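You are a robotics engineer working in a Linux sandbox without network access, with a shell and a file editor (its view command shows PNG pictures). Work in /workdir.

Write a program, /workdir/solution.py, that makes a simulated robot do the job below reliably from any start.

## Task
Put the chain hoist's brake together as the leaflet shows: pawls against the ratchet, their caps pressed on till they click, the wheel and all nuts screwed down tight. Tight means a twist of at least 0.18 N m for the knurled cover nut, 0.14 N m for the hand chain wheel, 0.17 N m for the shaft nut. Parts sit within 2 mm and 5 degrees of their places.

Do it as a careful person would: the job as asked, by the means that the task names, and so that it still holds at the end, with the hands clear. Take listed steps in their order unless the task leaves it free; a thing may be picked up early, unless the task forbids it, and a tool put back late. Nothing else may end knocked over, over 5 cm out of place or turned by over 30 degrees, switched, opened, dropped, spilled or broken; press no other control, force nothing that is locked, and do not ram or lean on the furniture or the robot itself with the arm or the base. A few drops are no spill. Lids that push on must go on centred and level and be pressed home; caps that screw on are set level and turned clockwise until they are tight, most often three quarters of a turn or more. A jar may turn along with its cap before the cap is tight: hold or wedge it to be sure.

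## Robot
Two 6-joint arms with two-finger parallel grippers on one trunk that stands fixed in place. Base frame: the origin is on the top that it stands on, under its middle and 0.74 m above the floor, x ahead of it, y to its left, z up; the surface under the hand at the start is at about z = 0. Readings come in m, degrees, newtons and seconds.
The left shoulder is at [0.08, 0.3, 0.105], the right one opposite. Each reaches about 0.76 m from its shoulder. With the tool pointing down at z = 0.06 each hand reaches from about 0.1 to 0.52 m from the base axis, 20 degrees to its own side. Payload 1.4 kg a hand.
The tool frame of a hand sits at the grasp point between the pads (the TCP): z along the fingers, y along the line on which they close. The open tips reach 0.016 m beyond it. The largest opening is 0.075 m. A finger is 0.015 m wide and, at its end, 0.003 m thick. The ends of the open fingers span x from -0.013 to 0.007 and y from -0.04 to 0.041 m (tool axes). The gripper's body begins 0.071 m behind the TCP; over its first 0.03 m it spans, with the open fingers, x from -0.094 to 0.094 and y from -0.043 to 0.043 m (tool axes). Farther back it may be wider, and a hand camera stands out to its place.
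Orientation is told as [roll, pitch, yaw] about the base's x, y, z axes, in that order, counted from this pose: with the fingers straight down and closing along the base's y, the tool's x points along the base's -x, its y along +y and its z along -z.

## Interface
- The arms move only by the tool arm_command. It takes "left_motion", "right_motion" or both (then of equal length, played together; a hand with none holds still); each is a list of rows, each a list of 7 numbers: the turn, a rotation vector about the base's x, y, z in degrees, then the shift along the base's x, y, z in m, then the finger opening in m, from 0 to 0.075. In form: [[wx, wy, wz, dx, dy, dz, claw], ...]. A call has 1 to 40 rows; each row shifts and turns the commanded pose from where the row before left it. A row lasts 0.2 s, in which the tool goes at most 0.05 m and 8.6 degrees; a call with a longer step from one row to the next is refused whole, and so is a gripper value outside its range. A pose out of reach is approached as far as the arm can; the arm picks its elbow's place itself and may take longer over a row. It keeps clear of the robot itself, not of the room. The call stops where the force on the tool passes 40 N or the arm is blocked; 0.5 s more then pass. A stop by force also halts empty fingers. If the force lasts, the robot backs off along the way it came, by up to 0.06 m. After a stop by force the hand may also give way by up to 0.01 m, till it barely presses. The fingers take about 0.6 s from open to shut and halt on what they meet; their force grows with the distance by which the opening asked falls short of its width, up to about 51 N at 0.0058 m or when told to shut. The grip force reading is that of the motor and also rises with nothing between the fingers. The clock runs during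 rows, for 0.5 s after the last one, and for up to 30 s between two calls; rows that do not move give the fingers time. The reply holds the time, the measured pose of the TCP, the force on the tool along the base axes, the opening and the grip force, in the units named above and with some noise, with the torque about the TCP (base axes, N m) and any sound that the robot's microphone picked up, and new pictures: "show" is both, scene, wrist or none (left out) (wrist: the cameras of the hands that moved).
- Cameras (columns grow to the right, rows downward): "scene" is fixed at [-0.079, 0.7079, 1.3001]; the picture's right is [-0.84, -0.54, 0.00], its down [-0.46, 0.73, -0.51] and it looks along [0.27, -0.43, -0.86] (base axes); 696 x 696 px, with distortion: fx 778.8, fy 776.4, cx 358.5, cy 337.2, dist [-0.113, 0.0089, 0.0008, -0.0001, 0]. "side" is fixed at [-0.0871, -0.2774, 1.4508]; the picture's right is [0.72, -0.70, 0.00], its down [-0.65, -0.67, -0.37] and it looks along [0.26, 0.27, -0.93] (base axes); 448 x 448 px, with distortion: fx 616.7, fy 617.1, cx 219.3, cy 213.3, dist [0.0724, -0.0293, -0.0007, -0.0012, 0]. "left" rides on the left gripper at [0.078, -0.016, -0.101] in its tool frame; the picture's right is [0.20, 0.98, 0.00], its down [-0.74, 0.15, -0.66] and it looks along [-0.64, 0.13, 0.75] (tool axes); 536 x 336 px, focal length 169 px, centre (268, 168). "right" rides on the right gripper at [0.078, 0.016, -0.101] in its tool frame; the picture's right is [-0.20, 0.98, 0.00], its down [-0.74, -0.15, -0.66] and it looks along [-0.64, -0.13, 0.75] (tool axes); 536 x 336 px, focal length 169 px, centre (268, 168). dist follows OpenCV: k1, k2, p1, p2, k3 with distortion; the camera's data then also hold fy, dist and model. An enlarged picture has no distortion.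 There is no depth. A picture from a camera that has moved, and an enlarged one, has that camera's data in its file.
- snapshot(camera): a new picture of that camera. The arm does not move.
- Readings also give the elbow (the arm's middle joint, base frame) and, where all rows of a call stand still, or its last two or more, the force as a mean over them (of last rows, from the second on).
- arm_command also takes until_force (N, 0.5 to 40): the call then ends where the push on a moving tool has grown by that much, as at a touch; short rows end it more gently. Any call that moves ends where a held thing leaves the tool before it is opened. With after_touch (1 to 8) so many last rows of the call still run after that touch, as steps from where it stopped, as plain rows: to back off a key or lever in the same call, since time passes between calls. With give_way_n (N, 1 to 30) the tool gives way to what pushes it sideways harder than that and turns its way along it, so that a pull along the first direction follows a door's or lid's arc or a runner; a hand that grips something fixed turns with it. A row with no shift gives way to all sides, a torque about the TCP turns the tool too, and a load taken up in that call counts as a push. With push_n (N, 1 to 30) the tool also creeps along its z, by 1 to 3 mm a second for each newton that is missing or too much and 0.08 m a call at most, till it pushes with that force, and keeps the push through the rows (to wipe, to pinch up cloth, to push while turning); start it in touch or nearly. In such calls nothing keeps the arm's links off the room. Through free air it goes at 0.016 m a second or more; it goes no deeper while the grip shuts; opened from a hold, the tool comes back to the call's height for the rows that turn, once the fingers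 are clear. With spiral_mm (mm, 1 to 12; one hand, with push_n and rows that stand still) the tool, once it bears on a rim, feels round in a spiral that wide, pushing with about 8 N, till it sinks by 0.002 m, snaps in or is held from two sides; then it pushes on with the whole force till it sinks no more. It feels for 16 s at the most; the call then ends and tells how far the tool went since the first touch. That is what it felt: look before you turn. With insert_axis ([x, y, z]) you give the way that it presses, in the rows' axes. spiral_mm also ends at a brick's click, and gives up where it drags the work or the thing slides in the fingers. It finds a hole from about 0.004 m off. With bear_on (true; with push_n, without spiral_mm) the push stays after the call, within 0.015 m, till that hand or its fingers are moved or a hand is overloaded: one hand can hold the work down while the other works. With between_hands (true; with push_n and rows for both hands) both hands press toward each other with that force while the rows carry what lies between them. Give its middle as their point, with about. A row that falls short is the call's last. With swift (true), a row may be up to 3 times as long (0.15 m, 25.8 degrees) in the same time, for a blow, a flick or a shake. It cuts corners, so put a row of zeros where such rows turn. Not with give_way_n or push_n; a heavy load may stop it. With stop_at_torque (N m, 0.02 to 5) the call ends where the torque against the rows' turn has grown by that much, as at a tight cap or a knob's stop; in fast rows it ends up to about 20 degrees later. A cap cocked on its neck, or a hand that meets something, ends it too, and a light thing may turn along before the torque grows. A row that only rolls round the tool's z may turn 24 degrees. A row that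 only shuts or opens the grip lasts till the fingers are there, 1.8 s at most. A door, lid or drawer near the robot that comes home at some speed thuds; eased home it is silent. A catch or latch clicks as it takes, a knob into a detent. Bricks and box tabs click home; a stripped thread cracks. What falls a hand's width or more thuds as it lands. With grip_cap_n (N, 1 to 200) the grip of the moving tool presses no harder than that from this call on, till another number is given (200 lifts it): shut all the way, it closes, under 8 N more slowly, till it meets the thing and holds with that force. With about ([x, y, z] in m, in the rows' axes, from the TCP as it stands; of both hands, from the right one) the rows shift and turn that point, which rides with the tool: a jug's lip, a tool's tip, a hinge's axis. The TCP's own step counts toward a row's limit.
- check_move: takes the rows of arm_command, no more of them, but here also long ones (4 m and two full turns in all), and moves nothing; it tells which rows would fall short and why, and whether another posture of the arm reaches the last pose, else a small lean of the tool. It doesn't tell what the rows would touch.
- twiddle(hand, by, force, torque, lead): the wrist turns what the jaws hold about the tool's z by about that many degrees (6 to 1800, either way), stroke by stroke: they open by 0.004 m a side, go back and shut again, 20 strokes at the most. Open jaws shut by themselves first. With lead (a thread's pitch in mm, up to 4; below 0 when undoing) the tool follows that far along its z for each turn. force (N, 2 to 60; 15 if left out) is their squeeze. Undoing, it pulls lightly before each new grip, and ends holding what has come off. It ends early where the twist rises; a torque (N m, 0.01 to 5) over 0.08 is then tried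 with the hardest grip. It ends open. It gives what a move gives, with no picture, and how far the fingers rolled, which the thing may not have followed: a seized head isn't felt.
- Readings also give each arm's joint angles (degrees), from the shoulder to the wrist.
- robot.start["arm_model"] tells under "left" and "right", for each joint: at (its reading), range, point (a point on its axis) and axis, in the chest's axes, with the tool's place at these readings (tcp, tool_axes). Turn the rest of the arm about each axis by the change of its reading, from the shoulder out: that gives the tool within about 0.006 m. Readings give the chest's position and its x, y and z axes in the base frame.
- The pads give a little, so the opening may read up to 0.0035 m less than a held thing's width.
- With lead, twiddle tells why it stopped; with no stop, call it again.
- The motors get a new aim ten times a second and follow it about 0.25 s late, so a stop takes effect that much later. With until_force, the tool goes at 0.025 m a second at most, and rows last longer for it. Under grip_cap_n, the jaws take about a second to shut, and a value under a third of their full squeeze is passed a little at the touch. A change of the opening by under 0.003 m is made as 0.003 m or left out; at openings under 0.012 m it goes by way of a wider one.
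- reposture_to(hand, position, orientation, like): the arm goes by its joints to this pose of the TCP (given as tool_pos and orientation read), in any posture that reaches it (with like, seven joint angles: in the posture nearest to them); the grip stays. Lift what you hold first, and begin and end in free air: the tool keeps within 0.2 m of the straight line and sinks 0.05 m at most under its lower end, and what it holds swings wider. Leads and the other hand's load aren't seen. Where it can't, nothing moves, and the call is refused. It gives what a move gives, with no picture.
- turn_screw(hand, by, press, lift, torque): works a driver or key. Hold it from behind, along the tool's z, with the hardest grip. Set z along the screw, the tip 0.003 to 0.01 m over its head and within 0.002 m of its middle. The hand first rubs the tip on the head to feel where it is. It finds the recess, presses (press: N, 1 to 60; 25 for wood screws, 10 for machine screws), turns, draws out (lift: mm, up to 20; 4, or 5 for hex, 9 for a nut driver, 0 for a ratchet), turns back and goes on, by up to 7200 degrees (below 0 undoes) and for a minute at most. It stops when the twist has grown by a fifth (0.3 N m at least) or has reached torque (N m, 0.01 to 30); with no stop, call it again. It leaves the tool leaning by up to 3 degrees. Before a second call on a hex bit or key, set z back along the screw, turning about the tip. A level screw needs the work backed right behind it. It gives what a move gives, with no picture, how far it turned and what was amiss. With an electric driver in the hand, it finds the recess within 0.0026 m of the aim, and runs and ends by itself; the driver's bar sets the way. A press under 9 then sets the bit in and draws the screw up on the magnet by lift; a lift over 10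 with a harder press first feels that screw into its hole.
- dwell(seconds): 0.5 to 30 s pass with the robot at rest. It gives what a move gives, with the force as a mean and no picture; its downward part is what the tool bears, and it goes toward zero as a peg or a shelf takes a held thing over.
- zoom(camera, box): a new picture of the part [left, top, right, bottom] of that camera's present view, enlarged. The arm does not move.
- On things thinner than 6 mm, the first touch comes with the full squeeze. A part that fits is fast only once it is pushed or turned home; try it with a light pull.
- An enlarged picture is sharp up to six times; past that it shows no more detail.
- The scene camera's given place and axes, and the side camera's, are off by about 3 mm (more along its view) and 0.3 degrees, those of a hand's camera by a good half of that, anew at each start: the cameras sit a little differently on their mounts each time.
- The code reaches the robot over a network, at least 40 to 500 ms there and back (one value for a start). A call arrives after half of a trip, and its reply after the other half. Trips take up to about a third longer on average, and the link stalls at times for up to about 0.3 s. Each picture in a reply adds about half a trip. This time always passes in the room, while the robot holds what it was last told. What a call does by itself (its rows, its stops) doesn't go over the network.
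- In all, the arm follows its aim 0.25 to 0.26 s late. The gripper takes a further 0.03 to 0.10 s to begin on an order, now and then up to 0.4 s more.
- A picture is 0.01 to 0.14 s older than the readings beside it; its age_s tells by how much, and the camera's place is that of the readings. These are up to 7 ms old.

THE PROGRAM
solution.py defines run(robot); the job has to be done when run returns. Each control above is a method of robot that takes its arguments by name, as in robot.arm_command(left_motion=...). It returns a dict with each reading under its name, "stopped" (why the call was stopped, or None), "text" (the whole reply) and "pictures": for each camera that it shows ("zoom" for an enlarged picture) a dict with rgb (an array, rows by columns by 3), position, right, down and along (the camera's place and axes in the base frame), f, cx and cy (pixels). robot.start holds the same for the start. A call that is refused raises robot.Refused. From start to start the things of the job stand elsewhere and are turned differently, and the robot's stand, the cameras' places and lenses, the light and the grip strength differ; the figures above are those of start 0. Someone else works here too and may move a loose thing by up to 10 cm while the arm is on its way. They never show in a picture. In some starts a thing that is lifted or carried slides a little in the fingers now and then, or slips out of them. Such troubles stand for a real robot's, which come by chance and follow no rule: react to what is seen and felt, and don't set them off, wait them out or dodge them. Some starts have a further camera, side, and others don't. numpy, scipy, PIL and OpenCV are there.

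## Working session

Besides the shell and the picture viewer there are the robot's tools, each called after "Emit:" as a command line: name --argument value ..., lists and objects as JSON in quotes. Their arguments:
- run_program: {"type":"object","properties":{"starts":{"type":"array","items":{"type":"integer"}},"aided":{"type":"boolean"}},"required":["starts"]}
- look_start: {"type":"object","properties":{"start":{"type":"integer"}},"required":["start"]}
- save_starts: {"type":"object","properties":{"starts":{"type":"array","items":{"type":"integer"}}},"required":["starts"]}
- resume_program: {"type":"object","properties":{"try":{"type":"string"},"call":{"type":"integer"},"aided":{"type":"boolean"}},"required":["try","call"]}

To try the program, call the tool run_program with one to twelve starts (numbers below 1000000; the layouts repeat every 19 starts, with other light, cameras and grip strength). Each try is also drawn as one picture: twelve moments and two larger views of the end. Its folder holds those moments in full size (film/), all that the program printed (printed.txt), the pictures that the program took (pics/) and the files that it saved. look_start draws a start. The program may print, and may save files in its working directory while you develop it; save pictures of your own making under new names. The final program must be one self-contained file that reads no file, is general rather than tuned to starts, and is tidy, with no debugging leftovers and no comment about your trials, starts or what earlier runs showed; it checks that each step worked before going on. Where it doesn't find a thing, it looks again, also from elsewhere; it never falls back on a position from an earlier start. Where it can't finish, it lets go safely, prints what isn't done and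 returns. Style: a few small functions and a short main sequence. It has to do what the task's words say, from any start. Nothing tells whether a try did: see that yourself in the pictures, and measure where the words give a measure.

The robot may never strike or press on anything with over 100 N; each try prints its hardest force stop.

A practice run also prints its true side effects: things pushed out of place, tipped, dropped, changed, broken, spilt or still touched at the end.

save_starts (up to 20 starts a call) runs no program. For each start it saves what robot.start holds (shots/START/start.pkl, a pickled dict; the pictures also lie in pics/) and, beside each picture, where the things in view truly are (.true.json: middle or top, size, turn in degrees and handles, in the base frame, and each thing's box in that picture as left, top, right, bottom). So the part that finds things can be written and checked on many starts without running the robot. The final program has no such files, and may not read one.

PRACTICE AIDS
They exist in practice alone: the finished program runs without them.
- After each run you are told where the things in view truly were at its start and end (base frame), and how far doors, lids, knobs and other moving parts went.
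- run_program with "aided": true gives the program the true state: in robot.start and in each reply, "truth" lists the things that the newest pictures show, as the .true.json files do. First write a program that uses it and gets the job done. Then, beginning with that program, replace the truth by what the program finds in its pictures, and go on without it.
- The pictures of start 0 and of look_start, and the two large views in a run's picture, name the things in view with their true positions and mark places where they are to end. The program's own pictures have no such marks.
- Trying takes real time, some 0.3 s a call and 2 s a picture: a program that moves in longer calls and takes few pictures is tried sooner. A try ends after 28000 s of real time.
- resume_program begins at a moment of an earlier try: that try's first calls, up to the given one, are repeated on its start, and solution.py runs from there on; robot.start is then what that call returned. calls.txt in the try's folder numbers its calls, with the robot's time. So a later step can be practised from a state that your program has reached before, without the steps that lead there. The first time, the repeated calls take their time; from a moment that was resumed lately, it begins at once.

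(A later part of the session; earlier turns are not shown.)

```bash
cd /workdir; cat src/e_plan.py src/f_bench.py src/g_skills.py
```

```text
# ---------------------------------------------------------------- planning

TILTS = np.arange(5, 43, 5)
MARGIN = 6
ROBOT = [rod(48, 0, 40), rod(22, 0, 900), rod(48, 0, 160, 60, 300), rod(48, 0, 160, 60, -300)]


def finger_balls():
    """Balls (x, y, z, radius) that fill one finger whose pad lies at y = 0."""
    balls = []
    for z in (13.5, 10, 6, 2, -3, -8, -14, -21, -28, -36, -45, -55, -66, -77):
        front = np.interp(-z, [-15, 62, 63], [-6, -72, -72])
        radius = np.interp(-z, [-15, 12, 62], [1.5, 3.8, 13])
        count = int((6 - front - 2 * radius) / (1.5 * radius + 1.5)) + 2
        balls += [(x, radius, z, radius) for x in np.linspace(front + radius, 6.5 - radius, count)]
    return np.array(balls)


def body_balls():
    rail = [(x, y, -86, 14) for x in np.linspace(-82, -2, 5) for y in np.linspace(-33, 33, 4)]
    guides = [(x, y, -70, 9) for x in (-88, -76) for y in (-36, -18, 0, 18, 36)]
    motor = [(-44, 0, z, 36) for z in (-125, -150, -175)]
    bracket = [(x, 0, -128 + (x + 12) * 0.15, 16) for x in np.linspace(-12, 70, 6)]
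    return np.array(rail + guides + motor + bracket + [(88, y, -111, 20) for y in (-14, 14)], float)


FINGER_BALLS, BODY_BALLS = finger_balls(), body_balls()
FOREARM_BALLS = np.linspace([0, 0, 30], [FOREARM[0], 0, FOREARM[1]], 6)
WRIST_BALLS = np.array([(0, 0, -WRIST / 2), (0, 0, -WRIST), (35, 0, -WRIST)])


def hand_balls(opening):
    finger = FINGER_BALLS + [0, opening / 2, 0, 0]
    return np.vstack([finger, finger * [1, -1, 1, 1], BODY_BALLS])


def load_balls(kind, grasp):
    """Balls along the lower edges of a held part, in the tool's frame."""
    points = np.vstack([np.insert(s.rim[::3], 2, s.bottom + 2, 1) for s in kind.model if s.opaque])
    return np.insert(apply(inv(grasp), np.vstack([points, [0, 0, 2]])), 3, 2, 1)


def clearance(centres, radii, solids, enough=30):
    """The least gap between the solids and a set of balls, for each of many such sets."""
    points, radii = centres.reshape(-1, 3), np.broadcast_to(radii, centres.shape[:-1]).ravel()
    gaps = np.full(len(points), float(enough))
    low, (x, y) = points[:, 2] - radii - enough, points[:, :2].T.copy()
    for solid in solids:
        near = np.flatnonzero((low < solid.top) & (np.abs(x - solid.middle[0]) < solid.radius + enough + radii))
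        near = near[np.abs(y[near] - solid.middle[1]) < solid.radius + enough + radii[near]]
        gaps[near] = np.minimum(gaps[near], solid.distance(points[near]) - radii[near])
    return gaps.reshape(centres.shape[:-1]).min(-1)


def self_clearance(frames, centres, radii):
    """The least gap between the balls and the upper arm."""
    points = apply(inv(frames[0]), centres)
    points[..., 2] -= points[..., 2].clip(-60, UPPER_ARM)
    return (norm(points, axis=-1) - radii - 42).min(-1)


def grasp_pose(kind, yaw, tilt):
    """The tool's pose in the part's frame, with the pads centred on the part at its grip level."""
    depth, slope = kind.level - kind.tips, np.radians(tilt)
    corner = 12 * np.sin(slope)
    far = np.where(depth < corner, depth / np.tan(slope),
                   12 * np.cos(slope) + (depth - corner) * np.tan(np.radians(40) - slope))
    middle = (far - depth * np.tan(slope)) / 2
    return turn("z", yaw) @ shift(-middle, 0, kind.tips) @ turn("y", -tilt) @ DOWN @ shift(*-TIP)


def awkwardness(arm, tools, rise, opening, solids):
    """A cost for going straight down from rise above to each tool pose; infinite where that cannot be done."""
    motors = arm.motors_for(tools)
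    room = np.minimum(leeway(motors), leeway(arm.motors_for(shift(z=rise) @ tools)))
    cost, reached = np.full(room.shape, np.inf), room > 2
    if reached.any():
        balls = hand_balls(opening)
        centres = apply(tools[reached], balls[:, :3])
        gap = clearance(centres, balls[:, 3] + (balls[:, 2] < -5) * 1.5, [*solids, arm.neighbour], 10)
        body = np.minimum(clearance(centres, balls[:, 3], ROBOT, 50),
                          self_clearance(chain(motors[reached]), apply(inv(arm.foot), centres), balls[:, 3]) + 15)
        strain = 8 / room[reached] + np.abs(motors[reached, 4:]).sum(1) / 200 + (50 - body).clip(0) / 20
        cost[reached] = np.where(np.minimum(gap, body) > 0, 4 / (gap.clip(0) + 1) + strain, np.inf)
    return cost


@dataclass
class Carry:
    """An arm, the tool's pose in the part's frame, and the pose in which the part is put down."""
    cost: float
    arm: Arm
    grasp: np.ndarray
    goal: np.ndarray


def carries(arms, kind, start, goal, rise, solids, sweep=0):
    """The ways to take a part from start to goal in one grip, best first.

    The part comes down on the goal from rise above it, and can there be turned clockwise by the sweep.
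    """
    grasps = grasp_pose(kind, kind.yaws[None, :], TILTS[:, None])
    goals = goal @ turn("z", np.arange(0, 360, kind.period or 10))
    ends = shift(z=max(0, 0.5 - kind.tips)) @ goals[:, None, None] @ (grasps if kind.period else grasps[:, :1])
    found = []
    for arm in arms:
        placing = awkwardness(arm, ends, rise, kind.width + (3 if sweep else 1) * MARGIN, solids)
        placing = np.max([np.roll(placing, k, 0) for k in range(sweep // 10 + 1)], 0)
        costs = awkwardness(arm, start @ grasps, 30, min(OPEN, kind.width + 2 * MARGIN), solids)
        costs += placing.min(0) + np.square((TILTS[:, None] - 22) / 15)
        for tilt, yaw in np.argwhere(np.isfinite(costs)):
            like = yaw if kind.period else 0
            end = goals[placing[:, tilt, like].argmin()] @ turn("z", kind.yaws[like] - kind.yaws[yaw])
            found.append(Carry(costs[tilt, yaw], arm, grasps[tilt, yaw], end))
    return sorted(found, key=lambda carry: carry.cost)


def relays(arms, kind, start, goal, rise, solids, sweep):
    """Carries to free places on the table from which the goal is easy to reach, best first."""
    spots = shift(*random.uniform((200, -420), (480, 420), (600, 2)).T) @ turn("z", random.uniform(0, 360, 600))
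    rim = np.vstack([np.insert(solid.rim[::4], 2, 0, 1) for solid in kind.model])
    found = []
    for spot in spots[clearance(apply(spots, rim), 0, solids, 40) > 35][:80]:
        for onward in carries(arms, kind, spot, goal, rise, solids, sweep)[:1]:
            for carry in carries(arms, kind, start, spot, 30, solids):
                carry.cost += onward.cost + norm(spot[:3, 3] - start[:3, 3]) / 300
                found.append(carry)
    return sorted(found, key=lambda carry: carry.cost)


def path_gaps(arm, path, balls, solids):
    frames = arm.frames(path)
    centres = apply(frames[-1], balls[:, :3])
    links = np.concatenate([apply(frames[1], FOREARM_BALLS), apply(frames[2], WRIST_BALLS)], 1)
    return np.min([clearance(centres, balls[:, 3], solids), clearance(links, 52, solids),
                   (centres[..., 2] - balls[:, 3]).min(1), self_clearance(frames, centres, balls[:, 3]) + 10], 0)


def plan_path(arm, goal, balls, solids, room):
    """Joint readings that lead to the goal by a short, low way with room to spare."""
    ends, solids = np.array([arm.motors, goal]), [*solids, arm.neighbour]
    end_gaps = path_gaps(arm, ends, balls, solids)

    def rated(knots):
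        corners = [ends[0], *np.clip(knots, LOWEST + 2, HIGHEST - 2), ends[1]]
        legs = [np.linspace(a, b, int(np.abs(b - a).max() / 2.5) + 2)[1:] for a, b in zip(corners, corners[1:])]
        path = np.vstack([ends[:1], *legs])
        tools = chain(path)[-1]
        steps = norm(np.diff(tools[:, :3, 3], axis=0), axis=1) + 3 * norm(np.diff(path, axis=0), axis=1)
        travelled = np.cumsum(steps)
        wanted = np.minimum(end_gaps[0] - 1 + 0.25 * travelled, end_gaps[1] - 1 + 0.25 * (travelled[-1] - travelled))
        lack = (wanted.clip(None, room) - path_gaps(arm, path[1:], balls, solids)).clip(0)
        return steps @ (1 + tools[1:, 2, 3] / 400 + lack / 2) + 30 * lack.max(), lack.max(), knots, path[1:]

    straight = ends[0] + np.outer([0.15, 0.5, 0.85], ends[1] - ends[0])
    best = rated(straight)
    for attempt in range(400):
        if best[1] < 1 and (attempt == 0 or attempt > 70):
            break
        if attempt < 6:
            knots = straight - [0, 7 * (attempt + 1), 0, 0, 0, 0]
        else:
            knots = best[2] + random.normal(size=(3, 6)) * random.choice([2, 5, 5 + attempt / 15]) * (random.random((3, 6)) < 0.4)
        best = min(best, rated(knots), key=lambda rating: rating[0])
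    if best[1] > 10:
        raise Trouble(f"there is no free path for the {arm.side} arm")
    return best[3]


# ---------------------------------------------------------------- the bench and what the robot knows of it

class Bench:
    def __init__(self, robot):
        self.robot = robot
        self.arms = [Arm(robot, side) for side in ("left", "right")]
        self.hoist, self.fixtures, self.parts = np.eye(4), [], []
        self.busy = None

    def solids(self, without=None):
        return ROBOT + self.fixtures + [s for part in self.parts if part is not without for s in part.solids()]

    def assembly(self, without=None):
        """The hoist and the parts on it, in the hoist's frame."""
        return HOIST + [solid.placed(inv(self.hoist) @ part.pose) for part in self.parts
                        if part.fitted and part is not without for solid in part.kind.model]

    def make_way(self, arm):
        if self.busy not in (None, arm):
            self.park(self.busy)

    def first_allowed(self, options, start):
        """The first of the carries whose grasp the robot finds clear of itself, or None."""
        refused = []
        for carry in options:
            if not any(carry.arm is other.arm and np.allclose(carry.grasp, other.grasp) for other in refused):
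                self.make_way(carry.arm)
                if carry.arm.is_allowed(start @ carry.grasp):
                    return carry
                refused.append(carry)
        return None

    def travel(self, arm, tool, opening=None, held=None, grasp=None):
        """Takes the tool to a pose round all that is known, after parking the other arm."""
        self.make_way(arm)
        self.busy = arm
        balls = hand_balls(arm.width if opening is None else max(arm.width, opening))
        if held:
            balls = np.vstack([balls, load_balls(held.kind, grasp)])
        path = plan_path(arm, arm.motors_for(tool), balls, self.solids(held), 18 if held else 28)
        trace(f"path {len(path)} top {chain(path)[-1][:, 2, 3].max():.0f} pitch {path[:, 1:4].sum(1).max():.0f}")
        if not arm.run(path, opening=opening):
            raise Trouble(f"the {arm.side} arm was stopped on its way: {arm.reply['stopped']}")
        arm.command = arm.reading

    def park(self, arm):
        self.busy = None
        self.travel(arm, shift(90, 630 * arm.outward, 140) @ turn("z", 85 * arm.outward) @ DOWN, OPEN)
        self.busy = None

    def gauge(self, arm, doubt=0.0, screens=(), without=None):
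        """Corrects the arm's errors from a picture of the hoist."""
        middle = self.hoist @ shift(z=PLATE + 25)
        view = arm.look(middle[:3, 3], 75 + 70 * doubt)
        view.screens += screens
        model = [solid.placed(shift(z=-PLATE - 25)) for solid in self.assembly(without)]
        if doubt:
            found = best_fit(model, [view], middle, doubt * np.array([3, 3, 3, 10, 10, 10]), pivot=arm.tool)
        else:
            found = fit(model, [view], middle, [1, 1, 1, 3, 3, 3])
        trace("gauge", arm, view, model, found, middle)
        if found.score > 0.35:
            arm.learn(view, found, middle, [.1, .1, .1, .15, .15, .15])
        return found.score > 0.35

    def calibrate(self, arm):
        """Looks at the hoist from three sides."""
        x, y, _ = self.hoist[:3, 3] - arm.foot[:3, 3]
        doubt = 1
        for side, tilt, height, back in ((0, 30, 230, 90), (40, 22, 210, 70), (-40, 22, 210, 70)):
            tools = (self.hoist @ turn("z", np.degrees(np.arctan2(y, x)) - yaw_of(self.hoist) + side)
                     @ shift(-back - np.arange(0, 200, 10), 0, height) @ turn("y", -tilt) @ DOWN)
            for tool in tools[arm.can_reach(tools)][:1]:
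                self.travel(arm, tool, OPEN)
                if self.gauge(arm, doubt):
                    doubt = 0.25
        if doubt == 1:
            raise Trouble(f"the {arm.side} hand's camera does not recognise the hoist")

    def sight(self, arm, part, doubt):
        """Finds a lying part near where it is thought to be."""
        kind = part.kind
        view = arm.look(apply(part.pose, np.array([0, 0, kind.height / 2])), 0.8 * kind.radius + 8 + 2.2 * doubt)
        view.screens += [solid.planes + [0, 0, 0, 0.3] for solid in self.solids(part) if solid.top > part.pose[2, 3] + 1]
        found = best_fit(kind.model, [view], part.pose, [.5, .5, 1 + doubt, doubt, doubt, min(doubt, 2)])
        trace("sight", arm, view, kind.model, found, part.pose)
        if found.score < 0.4:
            return False
        seen = inv(view.pose) @ found.pose
        resting = shift(z=part.pose[2, 3] - found.pose[2, 3]) @ levelled(found.pose)
        arm.learn(view, found, resting, [.5, .5, 1e3, 1e3, 1e3, .3])
        sighted = arm.camera() @ seen
        eye = arm.camera()[:3, 3]
        onto_support = (part.pose[2, 3] - sighted[2, 3]) / (sighted[2, 3] - eye[2]) * (sighted[:3, 3] - eye)
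        part.pose = shift(*onto_support) @ levelled(sighted)
        return True

    def in_hand(self, arm, part, grasp, doubt=1.0):
        """The tool's pose in the frame of the part that it holds, or None."""
        kind, guess = part.kind, arm.tool @ inv(grasp)
        view = arm.look(apply(guess, np.array([0, 0, kind.height / 2])), 0.8 * kind.radius + 9)
        found = best_fit(kind.model, [view], guess, doubt * np.array([2, 2, 8, 1.5, 1.5, 1.5]))
        trace("held", arm, view, kind.model, found, guess)
        return inv(found.pose) @ arm.tool if found.score > 0.35 else None


def trace(*details):
    pass


# ---------------------------------------------------------------- handling

SQUEEZE = 8


def take(bench, part, carry):
    """Picks a part up, and gives the tool's pose in its frame."""
    arm, kind = carry.arm, part.kind
    bench.travel(arm, arm.highest(part.pose @ carry.grasp, 50), kind.width + 30)
    if not bench.sight(arm, part, 6):
        raise Trouble(f"the {kind.name} is not where it was")
    arm.move(shift(z=kind.height - kind.tips + 4) @ part.pose @ carry.grasp, opening=kind.width + 2 * MARGIN)
    if not bench.sight(arm, part, 1.5):
        raise Trouble(f"the {kind.name} is not where it was")
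    tool = part.pose @ carry.grasp
    arm.move(shift(z=1) @ tool, pace=8)
    arm.settle(tool, 0.7, 0.5)
    arm.jaws(0)
    grasp = inv(part.pose) @ arm.tool
    grasp = grasp @ shift(y=(inv(grasp))[1, 3])
    trace("grip", arm)
    arm.move(arm.highest(tool, 30), pace=12)
    return grasp


def put_down(bench, part, carry, grasp):
    """Sets a held part on the table."""
    arm = carry.arm
    bench.travel(arm, arm.highest(carry.goal @ grasp, 30), held=part, grasp=grasp)
    arm.move(shift(z=-6) @ carry.goal @ grasp, until_force=8, pace=4)
    part.pose = levelled(arm.tool @ inv(grasp))
    part.pose[2, 3] = 0
    let_go(arm, part.kind)


def let_go(arm, kind):
    arm.move(arm.tool)
    arm.jaws(kind.width + MARGIN)
    arm.move(arm.highest(arm.tool, 40), pace=15)


def height_over(arm, grasp, goal):
    return (inv(goal) @ arm.tool @ inv(grasp))[2, 3]


def feel_down(arm, grasp, goal, depth):
    """Creeps down to a depth above the goal with a light push, feeling round where the part bears on a rim."""
    height, spirals = height_over(arm, grasp, goal), [2, 3.5, 1.5, 3]
    while height > depth + 1 and spirals:
        arm.trim(shift(z=height) @ goal @ grasp, 0.7, height=False)
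        arm.move(shift(z=max(height - 3.5, depth - 2)) @ goal @ grasp, pace=1.8)
        if height_over(arm, grasp, goal) > max(height - 1, depth + 1.5):
            arm.feel(spirals.pop(0), 10)
        elif height_over(arm, grasp, goal) > height - 1:
            break
        height = height_over(arm, grasp, goal)
        trace(f"feel {(inv(goal) @ arm.tool @ inv(grasp))[:3, 3]} {len(spirals)} {arm.reply[arm.side + '_contact_force']}")
    return height
```

```bash
cd /workdir; cat dev/dbg.py dev/exp.py solution.py; cat dev/m.py tr.py
```

```text
import pickle,time,os,sys
from core import *
import core
np.set_printoptions(precision=2,suppress=True,linewidth=170)
HOISTS={**{k:(360,50,0) for k in (0,5,6,11,12,15,16,17)},**{k:(360,150,0) for k in (1,2,9)},3:(310,100,0),**{k:(360,-150,0) for k in (4,7,14)},8:(360,-100,0),13:(310,0,0),18:(360,200,-45),10:(360,200,-30)}
def layout(): return int(os.getcwd().split('start')[-1].split('_')[0])%19
def hoist_pose(k): x,y,a=HOISTS[k];return shift(x,y)@turn('z',a)
def tp(p,yaw,tilt): return shift(*p)@turn('z',yaw)@turn('y',-tilt)@DOWN
def draw(view,model,pose,k=1,col=(0,255,0),im=None):
    if im is None: im=cv2.resize((255*(view.rgb/255)**0.7).astype(np.uint8),None,fx=k,fy=k,interpolation=cv2.INTER_CUBIC)
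    P,t=outline(model,pose,view);uv=view.pixels(apply(pose,P))
    for u,v in (uv[view.shows(uv)]+0.5)*k-0.5: cv2.circle(im,(int(u*8),int(v*8)),6,col,-1,cv2.LINE_AA,3)
    return im
def sheet(ims,cols,f='/tmp/a.png'):
    H=max(i.shape[0] for i in ims);W=max(i.shape[1] for i in ims)
    ims=[np.pad(i,((0,H-i.shape[0]),(0,W-i.shape[1]),(0,0))) for i in ims]
    while len(ims)%cols: ims.append(ims[0]*0)
    cv2.imwrite(f,np.vstack([np.hstack(ims[i:i+cols]) for i in range(0,len(ims),cols)])[...,::-1])
def jgo(arm,T,**k):
    q=arm.motors_for(T);assert leeway(q)>0,q
    n=int(np.abs(q-arm.motors).max()/4)+2
    return arm.run(np.linspace(arm.motors,q,n)[1:],**k)
def slim(v):
    return dict(rgb=v.rgb,f=v.lens[0,0],fy=v.lens[1,1],cx=v.lens[0,2],cy=v.lens[1,2]),v.pose,v.screens
KINDS={k.name:k for k in (HUB,DISC,BUSH,RATCHET,PAWL,CAP,WHEEL,WASHER,SHAFT_NUT,GUARD,COVER_NUT)}
def truth_pose(t):
    T=shift(*(np.array(t['centre'][:2])*1000),t['foot_top_z'][0]*1000)@turn('z',t['yaw'])
    return T@shift(-7.5,-8.2) if t['name']=='pawl' else T
def start_truth(s):
    import glob,json
    T={}
    for f in glob.glob(f'/workdir/shots/{s}/pics/*.true.json'):
        for t in json.load(open(f))['things']: T[t['name'],tuple(t['centre'])]=t
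    return list(T.values())
class Rb:
    def __init__(s,k): s.start=pickle.load(open(f'/workdir/shots/{k}/start.pkl','rb'))
class Spy:
    """counts calls, logs"""
    def __init__(s,robot,n=0): s.r=robot;s.start=robot.start;s.Refused=robot.Refused;s.n=n;s.truth=robot.start.get('truth');s.t=0
    def __getattr__(s,name):
        if name.startswith('__'): raise AttributeError(name)
        def f(**k):
            r=getattr(s.r,name)(**k);s.n+=1;s.t=r.get('time_s',s.t)
            if r.get('truth') and name!='arm_command': s.truth=r['truth']
            if name=='arm_command':
                side='left' if 'left_motion' in k else 'right';m=np.array(k[side+'_motion'])
                extra=[l for l in r['text'].split('\n') if not l.startswith(('left','right','chest','time_s'))]
                print(s.n,s.t,side[0],len(m),(m[:,:6].sum(0)*[1,1,1,1e3,1e3,1e3]).round(1).tolist(),round(m[-1,6]*1e3,1),{a:b for a,b in k.items() if 'motion' not in a},'->',(np.array(r[side+'_tool_pos'])*1e3).round(1).tolist(),'F',r[side+'_contact_force'],'M',r[side+'_torque'],'w',round(r[side+'_width']*1e3,1),r[side+'_finger_force'],' '.join(extra)[:200],file=CALLS,flush=True)
            return r
        return f
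LOG=CALLS=None;SPY=None
def begin(robot,n=0):
    global LOG,CALLS,SPY
    LOG=open('dev.txt','w');CALLS=open('moves.txt','w');os.makedirs('tr',exist_ok=True);SPY=Spy(robot,n);core.trace=trace_;return SPY
def log(*a): print(SPY.n,SPY.t,*a,file=LOG,flush=True);print('#',*a,file=CALLS,flush=True)
def trace_(what,arm=None,view=None,model=None,found=None,guess=None):
    if view is None: return log(what,*([] if arm is None else [arm.side,'w',round(arm.width,1),arm.tool[:3,3]]))
    log(what,arm.side if arm else '',round(found.score,2),untwist(inv(guess)@found.pose),found.pose[:3,3])
    cv2.imwrite(f'tr/{SPY.n:04d}_{what}.jpg',draw(view,model,found.pose)[...,::-1])
    pickle.dump((what,slim(view),model,found,guess,arm and arm.motors,arm and arm.side,arm and arm.tool),open(f'tr/{SPY.n:04d}_{what}.pkl','wb'))
def peek(bench,name,point=None,radius=95,cams=('scene','side')):
    for c in cams:
        p=bench.pics[c];z=enlarge(bench.robot,c,View(p),bench.hoist[:3,3]+[0,0,120] if point is None else point,radius,p['dist'])
        cv2.imwrite(f'tr/{SPY.n:04d}_{name}_{c}.jpg',(255*(z['rgb'][...,::-1]/255)**0.7).astype(np.uint8))
    for t in SPY.truth or []:
        if norm(np.array(t['centre'][:2])*1e3-bench.hoist[:2,3])<100: log('  truth',t['name'],t['centre'],t['yaw'],t['tilt'],t['foot_top_z'])
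def save(bench,name):
    r=bench.robot;bench.robot=None
    for a in bench.arms: a.robot=None
    pickle.dump((bench,SPY.n),open(f'ck_{name}.pkl','wb'));log('CHECKPOINT',name)
    bench.robot=r
    for a in bench.arms: a.robot=r
def load(robot,f):
    bench,n=pickle.load(open(f,'rb'));r=begin(robot,n);bench.robot=r
    for a in bench.arms: a.robot=r
    for p in bench.parts: p.kind=KINDS[p.kind.name]
    return bench
def aided_bench(robot):
    b=Bench(begin(robot));b.pics=robot.start['pictures'];b.hoist=hoist_pose(layout());TT=robot.start['truth']
    b.parts=[Part(KINDS[t['name']],truth_pose(t)) for t in TT if t['name'] in KINDS]
    b.fixtures=[x.placed(b.hoist) for x in HOIST+HOIST_BOARD]+[x.placed(truth_pose(t)) for t in TT if 'rest' in t['name'] for x in REST]
    for a in b.arms: log('fingers',a.find_fingers())
    return b
from dbg import *
def fetch(b,kind,seat,over,sweep=0):
    P=b.hoist@shift(z=PLATE);rise=over-seat[2,3]+6
    for _ in range(3):
        opts=[(carries(b.arms,kind,p.pose,P@seat,rise,b.solids(p),sweep),p) for p in b.parts if p.kind is kind and not p.fitted]
        cs,part=min(opts,key=lambda o:o[0][0].cost if o[0] else 1e9)
        c=b.first_allowed([c for c in cs if c.cost<9],part.pose)
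        relay=c is None
        if relay: c=b.first_allowed(relays(b.arms,kind,part.pose,P@seat,rise,b.solids(part),sweep),part.pose)
        arm=c.arm;log('PUT',kind.name,arm.side,c.cost,relay,c.goal[:3,3],'tilt',180-lean_of(c.grasp))
        if arm.doubt[0,0]>0.99: b.calibrate(arm)
        g=take(b,part,c)
        g2=b.in_hand(arm,part,g);g=g if g2 is None else g2
        if not relay: break
        put_down(b,part,c,g)
    b.travel(arm,shift(z=rise)@c.goal@g,held=part,grasp=g)
    b.gauge(arm,screens=[x.placed(levelled(arm.tool@inv(g))).planes-[0,0,0,2] for x in kind.model if x.opaque])
    g2=b.in_hand(arm,part,g,0.5);g=g if g2 is None else g2
    arm.move(shift(z=rise-1)@c.goal@g)
    return arm,part,g,c.goal
def seen(b,arm,part,spread,r=None):
    v=arm.look(apply(part.pose,np.array([0,0,part.kind.height/2])),r or part.kind.radius+10)
    v.screens+=[s.planes+[0,0,0,0.3] for s in b.solids(part) if s.top>part.pose[2,3]+1 and s.radius<70]
    f=best_fit(part.kind.model,[v],part.pose,spread);core.trace('placed',arm,v,part.kind.model,f,part.pose)
    return f
def extra(arm): return ' '.join(l for l in arm.reply['text'].split('\n') if not l.startswith(('left','right','chest','time_s')))[:150]

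def tru(b,name):
    return [(t['centre'],t['yaw'],t['tilt'],t['foot_top_z']) for t in dbg.SPY.truth if t['name']==name and norm(np.array(t['centre'][:2])*1e3-b.hoist[:2,3])<100]
def screw_exp(b,arm,part,g,goal,n,torque=0.3,sub=2):
    kind=part.kind;tight=0
    for k in range(n):
        h=height_over(arm,g,goal)
        arm.trim(shift(z=h)@goal@g,0.7,height=False)
        for j in range(sub):
            A=np.linspace(120*j/sub,120*(j+1)/sub,7)[1:]
            ok=arm.follow(shift(z=h-2)@goal@turn('z',-A)@g,stop_at_torque=torque,swing=5)
            now=inv(goal)@arm.tool@inv(g)
            log('stroke',k,j,ok,'yaw %.1f'%yaw_of(now),now[:3,3],arm.reply[arm.side+'_contact_force'],arm.reply[arm.side+'_torque'],'w %.1f'%arm.width,extra(arm)[:110])
            if not ok: break
        arm.look(goal[:3,3],40);log('   ',tru(b,kind.name))
        if not ok: return yaw_of(now)
        h=now[2,3]
        arm.move(shift(z=h)@goal@turn('z',-120)@g,opening=None)
        arm.jaws(kind.width+14)
        arm.follow(shift(z=h+0.5)@goal@turn('z',np.linspace(-110,0,12))@g)
        arm.settle(shift(z=h)@goal@g,0.7,0.7,3)
        arm.jaws(0)
import dbg
def screw2(b,arm,part,g,goal,h,pitch,n=24,torque=0.25):
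    kind=part.kind
    for k in range(n):
        A=np.linspace(0,120,13)[1:]
        ok=arm.follow(shift(z=h-1.5-pitch*A/360)@goal@turn('z',-A)@g,stop_at_torque=torque,swing=6)
        now=inv(goal)@arm.tool@inv(g)
        arm.look(goal[:3,3],40)
        log('stroke',k,ok,'yaw %.1f'%yaw_of(now),'h %.1f'%h,now[:3,3],'Mz',arm.reply[arm.side+'_torque'][2],'w %.1f'%arm.width,[t[1:] for t in tru(b,kind.name)],extra(arm)[:60])
        h=max(0,h+pitch*yaw_of(now)/360)
        arm.move(arm.tool);arm.jaws(kind.width+14)
        back=0 if ok or kind is COVER_NUT else wrapped(yaw_of(now)+30,60)-30
        arm.follow(shift(z=h+0.5)@goal@turn('z',np.linspace(yaw_of(now),back,12)[1:])@g)
        arm.settle(shift(z=h)@goal@turn('z',back)@g,0.7,0.7,3)
        arm.jaws(0)
        if not ok: return
def escalate(b,arm,part,g,goal,Ts=(0.2,0.3,0.4,0.55,0.7,0.9,1.2,1.6)):
    def st(tag):
        now=inv(goal)@arm.tool@inv(g);r=arm.reply;arm.look(goal[:3,3],40)
        log(tag,'tool yaw %.1f'%yaw_of(now),'Mz',r[arm.side+'_torque'][2],'w %.1f'%arm.width,[t[1::2] for t in tru(b,part.kind.name)],extra(arm)[:70])
    st('regrip')
    for T in Ts:
        now=inv(goal)@arm.tool@inv(g);y=yaw_of(now)
        if y<-100: break
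        arm.follow(shift(z=now[2,3])@goal@turn('z',y+np.linspace(0,-20,8)[1:])@g,stop_at_torque=T,swing=1.5);st(f'T={T}')
        if 'crack' in arm.reply['text']: break
def insert(b,kind,seat,over,depth,sweep=0):
    arm,part,g,goal=fetch(b,kind,seat,over,sweep)
    h=feel_down(arm,g,goal,depth)
    b.in_hand(arm,part,g,0.5);log('inserted',h,tru(b,kind.name))
    return arm,part,g,goal,h
def done(b,arm,part,goal):
    let_go(arm,part.kind);part.pose=goal;part.fitted=True
    t=[t for t in tru(b,part.kind.name)]
    if t and part.kind in (WHEEL,SHAFT_NUT): part.pose=shift(*goal[:3,3])@turn('z',t[0][1])
    b.gauge(arm);seen(b,arm,part,[.5,.5,3,.5,.5,1.5]);log('done',tru(b,part.kind.name));peek(b,'after',cams=['side'])
import sys; sys.path.insert(0,'/workdir/dev')
from exp import *
def run(robot):
    b=load(robot,'/workdir/runs/021_start0/ck_wheel2.pkl')
    g,goal,i,side=pickle.load(open('/workdir/runs/021_start0/hold.pkl','rb'));arm=b.arms[0];part=b.parts[i]
    arm.jaws(44);arm.move(shift(z=13)@goal@g);arm.settle(shift(z=13)@goal@g);arm.jaws(0)
    screw2(b,arm,part,g,goal,13,4);escalate(b,arm,part,g,goal);done(b,arm,part,shift(z=1)@goal)
    arm,part,g,goal,h=insert(b,WASHER,shift(z=59),72,0);done(b,arm,part,goal)
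    arm,part,g,goal,h=insert(b,SHAFT_NUT,shift(z=63),72,5,120)
    screw2(b,arm,part,g,goal,h,2);escalate(b,arm,part,g,goal);done(b,arm,part,goal)
    save(b,'nut')
    arm,part,g,goal,h=insert(b,GUARD,shift(z=61.2)@turn('z',90),87-14.8,0);done(b,arm,part,goal)
    for y in (70,-70):
        arm,part,g,goal,h=insert(b,COVER_NUT,shift(0,y,78),87,5,120)
        screw2(b,arm,part,g,goal,h,1.5);escalate(b,arm,part,g,goal);done(b,arm,part,goal)
import sys,cv2,numpy as np
# usage: m.py cols width files...
cols=int(sys.argv[1]);W=int(sys.argv[2]);ims=[cv2.imread(f) for f in sys.argv[3:]]
ims=[cv2.resize(i,(W,int(i.shape[0]*W/i.shape[1])),interpolation=cv2.INTER_AREA if W<i.shape[1] else cv2.INTER_CUBIC) for i in ims]
H=max(i.shape[0] for i in ims)
ims=[np.pad(i,((0,H-i.shape[0]),(0,0),(0,0))) for i in ims]
for i,f in zip(ims,sys.argv[3:]): cv2.putText(i,f.split('/')[-1][:-4],(3,14),0,0.5,(0,255,255),1)
while len(ims)%cols: ims.append(ims[0]*0)
cv2.imwrite('/tmp/a.png',np.vstack([np.hstack(ims[i:i+cols]) for i in range(0,len(ims),cols)]))
import json,glob
for s in range(19):
    T={}
    L=[]
    for f in glob.glob(f'shots/{s}/pics/*.true.json'):
        for t in json.load(open(f))['things']:
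            k=(t['name'],tuple(t['centre']))
            T[k]=t
    print(s, ' | '.join(f"{t['name'][:9]} {t['centre'][0]:.3f},{t['centre'][1]:.3f},{t['yaw']:.0f}" for k,t in sorted(T.items()) if t['name'] not in ('brake hub','friction disc','bronze bush','ratchet ring','check washer')))
```

```bash
cd /workdir; ls runs | tail -8; ls runs/023_start0 | head; awk '$1>780' runs/023_start0/dev.txt | cut -c1-260 | tail -60
```

```text
016_start0
017_start0
018_start0
019_start0
020_start0
021_start0
022_start0
023_start0
calls.txt
ck_nut.pkl
dev.txt
film
film.png
moves.txt
pics
printed.txt
solution.py
tr
859 1303.6 T=0.9 tool yaw -77.4 Mz 0.04 w 0.0 [(-75.0, [0.164, 0.177])] 
861 1307.1 T=1.2 tool yaw -97.0 Mz 0.05 w 0.0 [(-75.0, [0.164, 0.177])] 
863 1310.6 T=1.6 tool yaw -116.5 Mz 0.02 w 0.0 [(-75.0, [0.164, 0.177])] 
867 1313.6 gauge left 0.37 [-0.99  0.32 -0.04 -0.58 -4.19 -0.64] [359.42  45.81 109.36]
868 1313.6 placed left 0.26 [-0.   -0.08  0.   -0.32  0.18 -3.38] [359.72 120.23 159.62]
868 1313.6 done [([0.386, 0.103, 0.171], -75.0, 180, [0.164, 0.177])]
869 1313.6   truth brake hub [0.36, 0.05, 0.094] 167.0 0 [0.085, 0.103]
869 1313.6   truth friction disc [0.36, 0.049, 0.093] 177.0 0 [0.091, 0.094]
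869 1313.6   truth ratchet ring [0.361, 0.05, 0.097] -179.0 0 [0.094, 0.1]
869 1313.6   truth check washer [0.36, 0.05, 0.146] 158.0 0 [0.144, 0.148]
869 1313.6   truth pawl [0.322, 0.044, 0.097] -86.0 2 [0.092, 0.102]
869 1313.6   truth wheel guard [0.36, 0.051, 0.156] -90.0 0 [0.147, 0.164]
869 1313.6   truth pawl cap [0.313, 0.05, 0.107] -69.0 0 [0.102, 0.113]
869 1313.6   truth knurled cover nut [0.386, 0.103, 0.171] -75.0 180 [0.164, 0.177]
869 1313.6   truth hand chain wheel [0.36, 0.05, 0.123] -68.0 0 [0.104, 0.143]
869 1313.6   truth shaft nut [0.36, 0.05, 0.153] 8.0 0 [0.148, 0.159]
869 1313.6 path 44 top 229 pitch 180
871 1319.8 PUT knurled cover nut right 4.607718304348697 False [360. -20. 163.] tilt 35.0
871 1319.8 path 32 top 147 pitch 177
873 1322.5 sight right 0.71 [-0.1  -0.05  0.41 -1.24 -0.7   1.8 ] [ 278.3  -397.24    1.8 ]
875 1324.1 sight right 0.76 [-0.04 -0.09 -0.16 -0.83  0.31  1.13] [ 277.59 -397.4     1.13]
882 1330.2 grip right w 25.7 [ 275.43 -393.46   20.33]
884 1331.4 held right 0.69 [-0.34 -0.01  0.08 -0.09 -0.1   0.49] [ 276.1  -398.49   29.43]
884 1331.4 path 41 top 229 pitch 163
886 1336.9 gauge right 0.41 [-0.07  0.05  0.06  0.12 -0.16  0.23] [360.12  49.84 110.23]
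887 1336.9 held right 0.72 [-0.02  0.02  0.01 -0.05 -0.07 -0.02] [361.38 -21.7  177.28]
889 1339.2 feel [ 2.44  0.93 10.49] 4 [4.6, 3.3, 2.4]
890 1340.4 feel [-4.05 -1.96  9.44] 4 [5.2, 1.4, 5.1]
892 1358.4 feel [-5.14  0.    7.79] 3 [-0.2, 0.5, 8.1]
894 1376.9 feel [-3.92 -1.06  7.18] 2 [-0.5, 0.7, 9.2]
896 1395.3 feel [-3.32 -0.61  7.04] 1 [-3.2, -1.1, 7.9]
898 1413.4 feel [-2.5  -1.72  6.87] 0 [-3.1, -1.5, 8.8]
899 1413.4 held right 0.63 [ 2.47 -0.38 -0.    0.06 -0.26  0.09] [362.07 -17.62 169.95]
899 1413.4 inserted 6.870012751344767 [([0.386, 0.103, 0.171], -75.0, 180, [0.164, 0.177])]
901 1418.4 stroke 0 True yaw -121.0 h 6.9 [-6.32  6.65  6.68] Mz 0.06 w 25.3 [(-75.0, 180, [0.164, 0.177])] 
910 1432.7 stroke 1 True yaw -119.3 h 6.4 [-0.15 -2.18  6.21] Mz 0.03 w 0.0 [(-75.0, 180, [0.164, 0.177])] 
917 1445.1 stroke 2 True yaw -119.6 h 5.9 [-2.   -0.79  5.61] Mz 0.03 w 0.0 [(-75.0, 180, [0.164, 0.177])] 
924 1453.8 stroke 3 False yaw -1.9 h 5.4 [-0.26 -0.09  2.67] Mz -0.27 w 7.0 [(-75.0, 180, [0.164, 0.177])] stopped in row 2 (right hand): the torque grew by the amount
932 1459.9 regrip tool yaw -0.0 Mz 0.14 w 7.0 [(-75.0, [0.164, 0.177])] 
934 1461.0 T=0.2 tool yaw -0.8 Mz -0.08 w 7.0 [(-75.0, [0.164, 0.177])] stopped in row 3 (right hand): the torque grew by the amount asked; th
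936 1462.4 T=0.3 tool yaw -1.6 Mz -0.01 w 7.0 [(-75.0, [0.164, 0.177])] stopped in row 3 (right hand): the torque grew by the amount asked; th
938 1468.1 T=0.4 tool yaw -19.1 Mz -0.02 w 0.0 [(-75.0, [0.164, 0.177])] stopped in row 13 (right hand): the held thing left the tool; the comm
940 1471.9 T=0.55 tool yaw -38.9 Mz 0.03 w 0.0 [(-75.0, [0.164, 0.177])] 
942 1475.3 T=0.7 tool yaw -58.7 Mz 0.05 w 0.0 [(-75.0, [0.164, 0.177])] 
944 1478.8 T=0.9 tool yaw -78.2 Mz 0.03 w 0.0 [(-75.0, [0.164, 0.177])] 
946 1482.4 T=1.2 tool yaw -98.2 Mz 0.03 w 0.0 [(-75.0, [0.164, 0.177])] 
948 1485.9 T=1.6 tool yaw -117.9 Mz 0.05 w 0.0 [(-75.0, [0.164, 0.177])] 
952 1488.7 gauge right 0.46 [ 1.46  0.35  1.23 -1.12 -0.09  0.83] [358.88  49.91 110.83]
953 1488.7 placed right 0.14 [-0.02 -0.01 -0.04  0.03  0.03 -0.32] [359.98 -20.03 162.68]
953 1488.7 done [([0.386, 0.103, 0.171], -75.0, 180, [0.164, 0.177])]
954 1488.7   truth brake hub [0.36, 0.05, 0.094] 167.0 0 [0.085, 0.103]
954 1488.7   truth friction disc [0.36, 0.049, 0.093] 177.0 0 [0.091, 0.094]
954 1488.7   truth ratchet ring [0.361, 0.05, 0.097] -179.0 0 [0.094, 0.1]
954 1488.7   truth check washer [0.36, 0.05, 0.146] 158.0 0 [0.144, 0.148]
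954 1488.7   truth pawl [0.322, 0.044, 0.097] -86.0 2 [0.092, 0.102]
954 1488.7   truth wheel guard [0.36, 0.051, 0.156] -90.0 0 [0.147, 0.164]
954 1488.7   truth pawl cap [0.313, 0.05, 0.107] -69.0 0 [0.102, 0.113]
954 1488.7   truth knurled cover nut [0.386, 0.103, 0.171] -75.0 180 [0.164, 0.177]
954 1488.7   truth hand chain wheel [0.36, 0.05, 0.123] -68.0 0 [0.104, 0.143]
954 1488.7   truth shaft nut [0.36, 0.05, 0.153] 8.0 0 [0.148, 0.159]
```

View /workdir/start0/pics/000_scene.png

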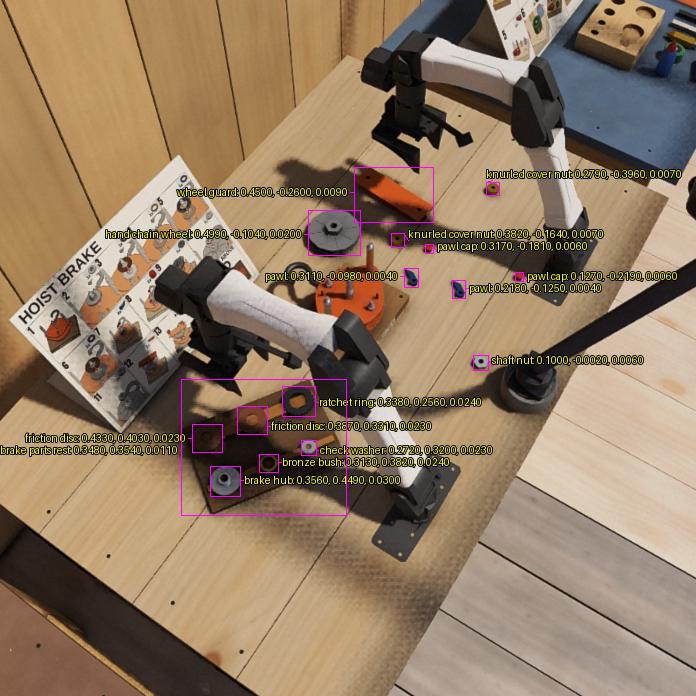

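```bash
cd /workdir; awk '$1>715 && $1<800' runs/023_start0/dev.txt | cut -c1-200 | head -40; ls runs/023_start0/tr | grep jpg | tail -24 | tr '\n' ' '; grep -n "^88[4-9]\|^89[0-9]\|^90[0-3]" runs/023_start0/moves.txt | cut -c1-330
```

```text
716 1017.8 stroke 17 False yaw -97.3 h 0.0 [ 0.23 -2.91 -0.53] Mz -0.25 w 22.9 [(12.0, 0, [0.148, 0.159])] stopped in row 19 (left hand): the torque grew by the amount
723 1025.2 regrip tool yaw -37.1 Mz 0.02 w 22.7 [(12.0, [0.148, 0.159])] 
725 1026.4 T=0.2 tool yaw -37.8 Mz -0.1 w 22.7 [(12.0, [0.148, 0.159])] stopped in row 3 (left hand): the torque grew by the amount asked; the
727 1027.8 T=0.3 tool yaw -38.7 Mz -0.08 w 22.7 [(12.0, [0.148, 0.159])] stopped in row 4 (left hand): the torque grew by the amount asked; the
729 1029.2 T=0.4 tool yaw -39.4 Mz 0.0 w 22.7 [(12.0, [0.148, 0.159])] stopped in row 4 (left hand): the torque grew by the amount asked; the
731 1031.5 T=0.55 tool yaw -41.6 Mz 0.01 w 22.7 [(10.0, [0.148, 0.159])] stopped in row 5 (left hand): the torque grew by the amount asked; the
733 1035.9 T=0.7 tool yaw -59.5 Mz 0.0 w 0.0 [(8.0, [0.148, 0.159])] stopped in row 13 (left hand): the held thing left the tool; the comma
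735 1039.4 T=0.9 tool yaw -79.0 Mz 0.07 w 0.0 [(8.0, [0.148, 0.159])] 
737 1042.9 T=1.2 tool yaw -98.8 Mz 0.07 w 0.0 [(8.0, [0.148, 0.159])] 
739 1046.4 T=1.6 tool yaw -118.3 Mz 0.06 w 0.0 [(8.0, [0.148, 0.159])] 
743 1049.9 gauge left 0.46 [ 0.02 -0.19  0.02  0.26  1.05  1.86] [360.26  51.05 111.86]
744 1049.9 placed left 0.77 [ 0.22 -0.02 -0.42 -0.14 -0.4  -0.47] [359.92  49.58 147.53]
744 1049.9 done [([0.36, 0.05, 0.153], 8.0, 0, [0.148, 0.159])]
745 1049.9   truth brake hub [0.36, 0.05, 0.094] 167.0 0 [0.085, 0.103]
745 1049.9   truth friction disc [0.36, 0.049, 0.093] 177.0 0 [0.091, 0.094]
745 1049.9   truth ratchet ring [0.361, 0.05, 0.097] -179.0 0 [0.094, 0.1]
745 1049.9   truth check washer [0.36, 0.05, 0.146] 158.0 0 [0.144, 0.148]
745 1049.9   truth pawl [0.322, 0.044, 0.097] -86.0 2 [0.092, 0.102]
745 1049.9   truth pawl cap [0.313, 0.05, 0.107] -69.0 0 [0.102, 0.113]
745 1049.9   truth hand chain wheel [0.36, 0.05, 0.123] -68.0 0 [0.104, 0.143]
745 1049.9   truth shaft nut [0.36, 0.05, 0.153] 8.0 0 [0.148, 0.159]
745 1049.9 CHECKPOINT nut
745 1049.9 path 49 top 220 pitch 194
747 1056.6 PUT wheel guard right 2.15133893425093 False [360.   50.  146.2] tilt 30.0
747 1056.6 path 38 top 150 pitch 177
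749 1060.7 sight right 0.78 [-0.3   0.54 -0.14  1.17  4.07 -0.42] [ 448.34 -263.9    -0.42]
751 1062.4 sight right 0.77 [-0.31  0.28 -0.11  0.05  0.68 -0.33] [ 448.   -264.78   -0.33]
754 1066.3 grip right w 53.9 [ 442.87 -264.68   20.36]
756 1067.5 held right 0.71 [-0.4   0.35  0.11 -0.07 -0.19  0.22] [ 442.18 -264.52   27.13]
756 1067.5 path 37 top 298 pitch 156
758 1072.0 gauge right 0.55 [ 1.01 -1.4   0.63 -2.16  0.38 -0.14] [357.84  50.38 109.86]
759 1072.0 held right 0.52 [-0.9   2.01  0.76  0.18 -1.25 -2.91] [360.49  45.16 160.42]
761 1074.7 feel [-2.93  0.61 13.38] 4 [0.2, -1.5, 0.7]
763 1092.6 feel [-1.95  2.44 11.46] 3 [-1.0, 1.6, 8.5]
765 1102.3 feel [0.96 1.51 7.  ] 2 [-6.3, -5.3, -6.5]
767 1110.7 feel [-0.58 -0.28  0.12] 1 [3.1, 3.0, 6.6]
768 1110.7 held right 0.62 [ 0.2   0.51 -0.94 -0.08  1.1  -0.26] [360.83  50.67 146.1 ]
768 1110.7 inserted 0.12262871150866417 [([0.361, 0.051, 0.156], -90.0, 3, [0.146, 0.166])]
772 1114.0 gauge right 0.5 [-0.26  0.15 -0.37  1.88 -0.51 -0.68] [361.88  49.49 109.32]
773 1114.0 placed right 0.79 [-0.3   0.02 -0.33 -0.89  0.32 -0.13] [360.32  50.89 146.07]
0758_gauge.jpg 0759_held.jpg 0768_held.jpg 0772_gauge.jpg 0773_placed.jpg 0774_after_side.jpg 0778_sight.jpg 0780_sight.jpg 0789_held.jpg 0791_gauge.jpg 0792_held.jpg 0803_held.jpg 0867_gauge.jpg 0868_placed.jpg 0869_after_side.jpg 0873_sight.jpg 0875_sight.jpg 0884_held.jpg 0886_gauge.jpg 0887_held.jpg 0899_held.jpg 0952_gauge.jpg 0953_placed.jpg 0954_after_side.jpg 522:885 1336.9 r 22 [22.9, 5.3, 157.1, 81.9, 370.0, 153.0] 0.0 {} -> [360.4, -24.4, 203.8] F [-6.1, -3.1, -3.4] M [0.0, -0.02, -0.02] w 25.7 51.0 
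525:888 1338.3 r 1 [0.2, 0.5, 0.2, -1.2, 1.6, -0.3] 0.0 {} -> [359.7, -22.3, 204.6] F [-0.8, -1.7, -1.7] M [0.01, -0.05, -0.02] w 25.7 51.2 
526:889 1339.2 r 2 [0.3, 0.1, -0.0, -0.4, -0.3, -2.4] 0.0 {} -> [357.2, -24.0, 200.0] F [4.6, 3.3, 2.4] M [-0.05, -0.02, 0.02] w 25.7 51.2 
528:890 1340.4 r 3 [0.1, -0.4, -0.1, 1.5, 1.0, -4.5] 0.0 {} -> [362.6, -20.2, 199.1] F [5.2, 1.4, 5.1] M [-0.02, 0.04, 0.02] w 25.3 50.9 
530:891 1341.4 r 2 [-0.3, 0.7, -0.2, -2.3, -1.7, -1.0] 0.0 {} -> [362.3, -20.3, 198.7] F [5.5, 1.3, 6.3] M [-0.1, 0.01, -0.05] w 25.3 51.3 
531:892 1358.4 r 3 [0.0, 0.0, 0.0, 0.0, 0.0, 0.0] 0.0 {'push_n': 10, 'spiral_mm': 2, 'insert_axis': [0, 0, -1]} -> [364.8, -23.3, 197.3] F [-0.2, 0.5, 8.1] M [0.03, 0.09, -0.02] w 25.3 51.4 the right tool went since the first touch: [0.0001, 0.0001, -0.0006]
533:893 1360.2 r 6 [-7.3, -0.1, -2.9, -9.2, 1.1, -0.1] 0.0 {} -> [360.8, -20.1, 196.8] F [1.4, 0.6, 10.7] M [0.07, 0.07, 0.07] w 25.3 51.3 
534:894 1376.9 r 3 [0.0, 0.0, 0.0, 0.0, 0.0, 0.0] 0.0 {'push_n': 10, 'spiral_mm': 3.5, 'insert_axis': [0, 0, -1]} -> [362.6, -19.9, 196.8] F [-0.5, 0.7, 9.2] M [0.07, 0.06, -0.06] w 25.3 51.0 the right tool went since the first touch: [-0.0006, 0.0005, -0.0003]
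536:895 1378.5 r 5 [5.4, -0.4, 4.7, -5.7, -4.6, -0.2] 0.0 {} -> [362.1, -22.4, 197.1] F [3.2, 2.3, 11.1] M [-0.04, 0.07, -0.07] w 25.3 51.6 
537:896 1395.3 r 3 [0.0, 0.0, 0.0, 0.0, 0.0, 0.0] 0.0 {'push_n': 10, 'spiral_mm': 1.5, 'insert_axis': [0, 0, -1]} -> [362.7, -22.3, 196.6] F [-3.2, -1.1, 7.9] M [0.01, 0.04, -0.03] w 25.3 51.1 the right tool went since the first touch: [0.0001, -0.0001, -0.0002]
539:897 1396.7 r 4 [-4.2, 0.6, -4.0, -5.7, -0.5, -0.1] 0.0 {} -> [360.7, -20.7, 196.3] F [-3.0, -1.3, 7.8] M [0.1, 0.02, 0.03] w 25.3 51.2 
540:898 1413.4 r 3 [0.0, 0.0, 0.0, 0.0, 0.0, 0.0] 0.0 {'push_n': 10, 'spiral_mm': 3, 'insert_axis': [0, 0, -1]} -> [361.1, -19.6, 196.5] F [-3.1, -1.5, 8.8] M [-0.01, 0.03, -0.04] w 25.3 50.8 the right tool went since the first touch: [0.0001, 0.0005, 0.0001]
544:900 1418.4 r 20 [0.9, 6.5, -118.5, -9.1, 3.2, -2.4] 0.0 {'stop_at_torque': 0.25} -> [359.5, -22.7, 192.9] F [-2.5, -2.6, 8.3] M [0.03, 0.02, 0.06] w 25.3 51.3 
546:902 1419.2 r 1 [3.7, -0.7, -1.0, 7.5, -6.3, 2.1] 0.0 {} -> [362.1, -26.3, 193.6] F [0.0, 2.8, 8.8] M [-0.07, 0.0, -0.03] w 25.3 50.9 
547:903 1420.2 r 1 [0.0, 0.0, 0.0, 0.0, 0.0, 0.0] 40.8 {} -> [358.9, -30.6, 188.3] F [-2.6, -2.9, -2.5] M [-0.01, -0.04, 0.0] w 41.4 0.1 
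```

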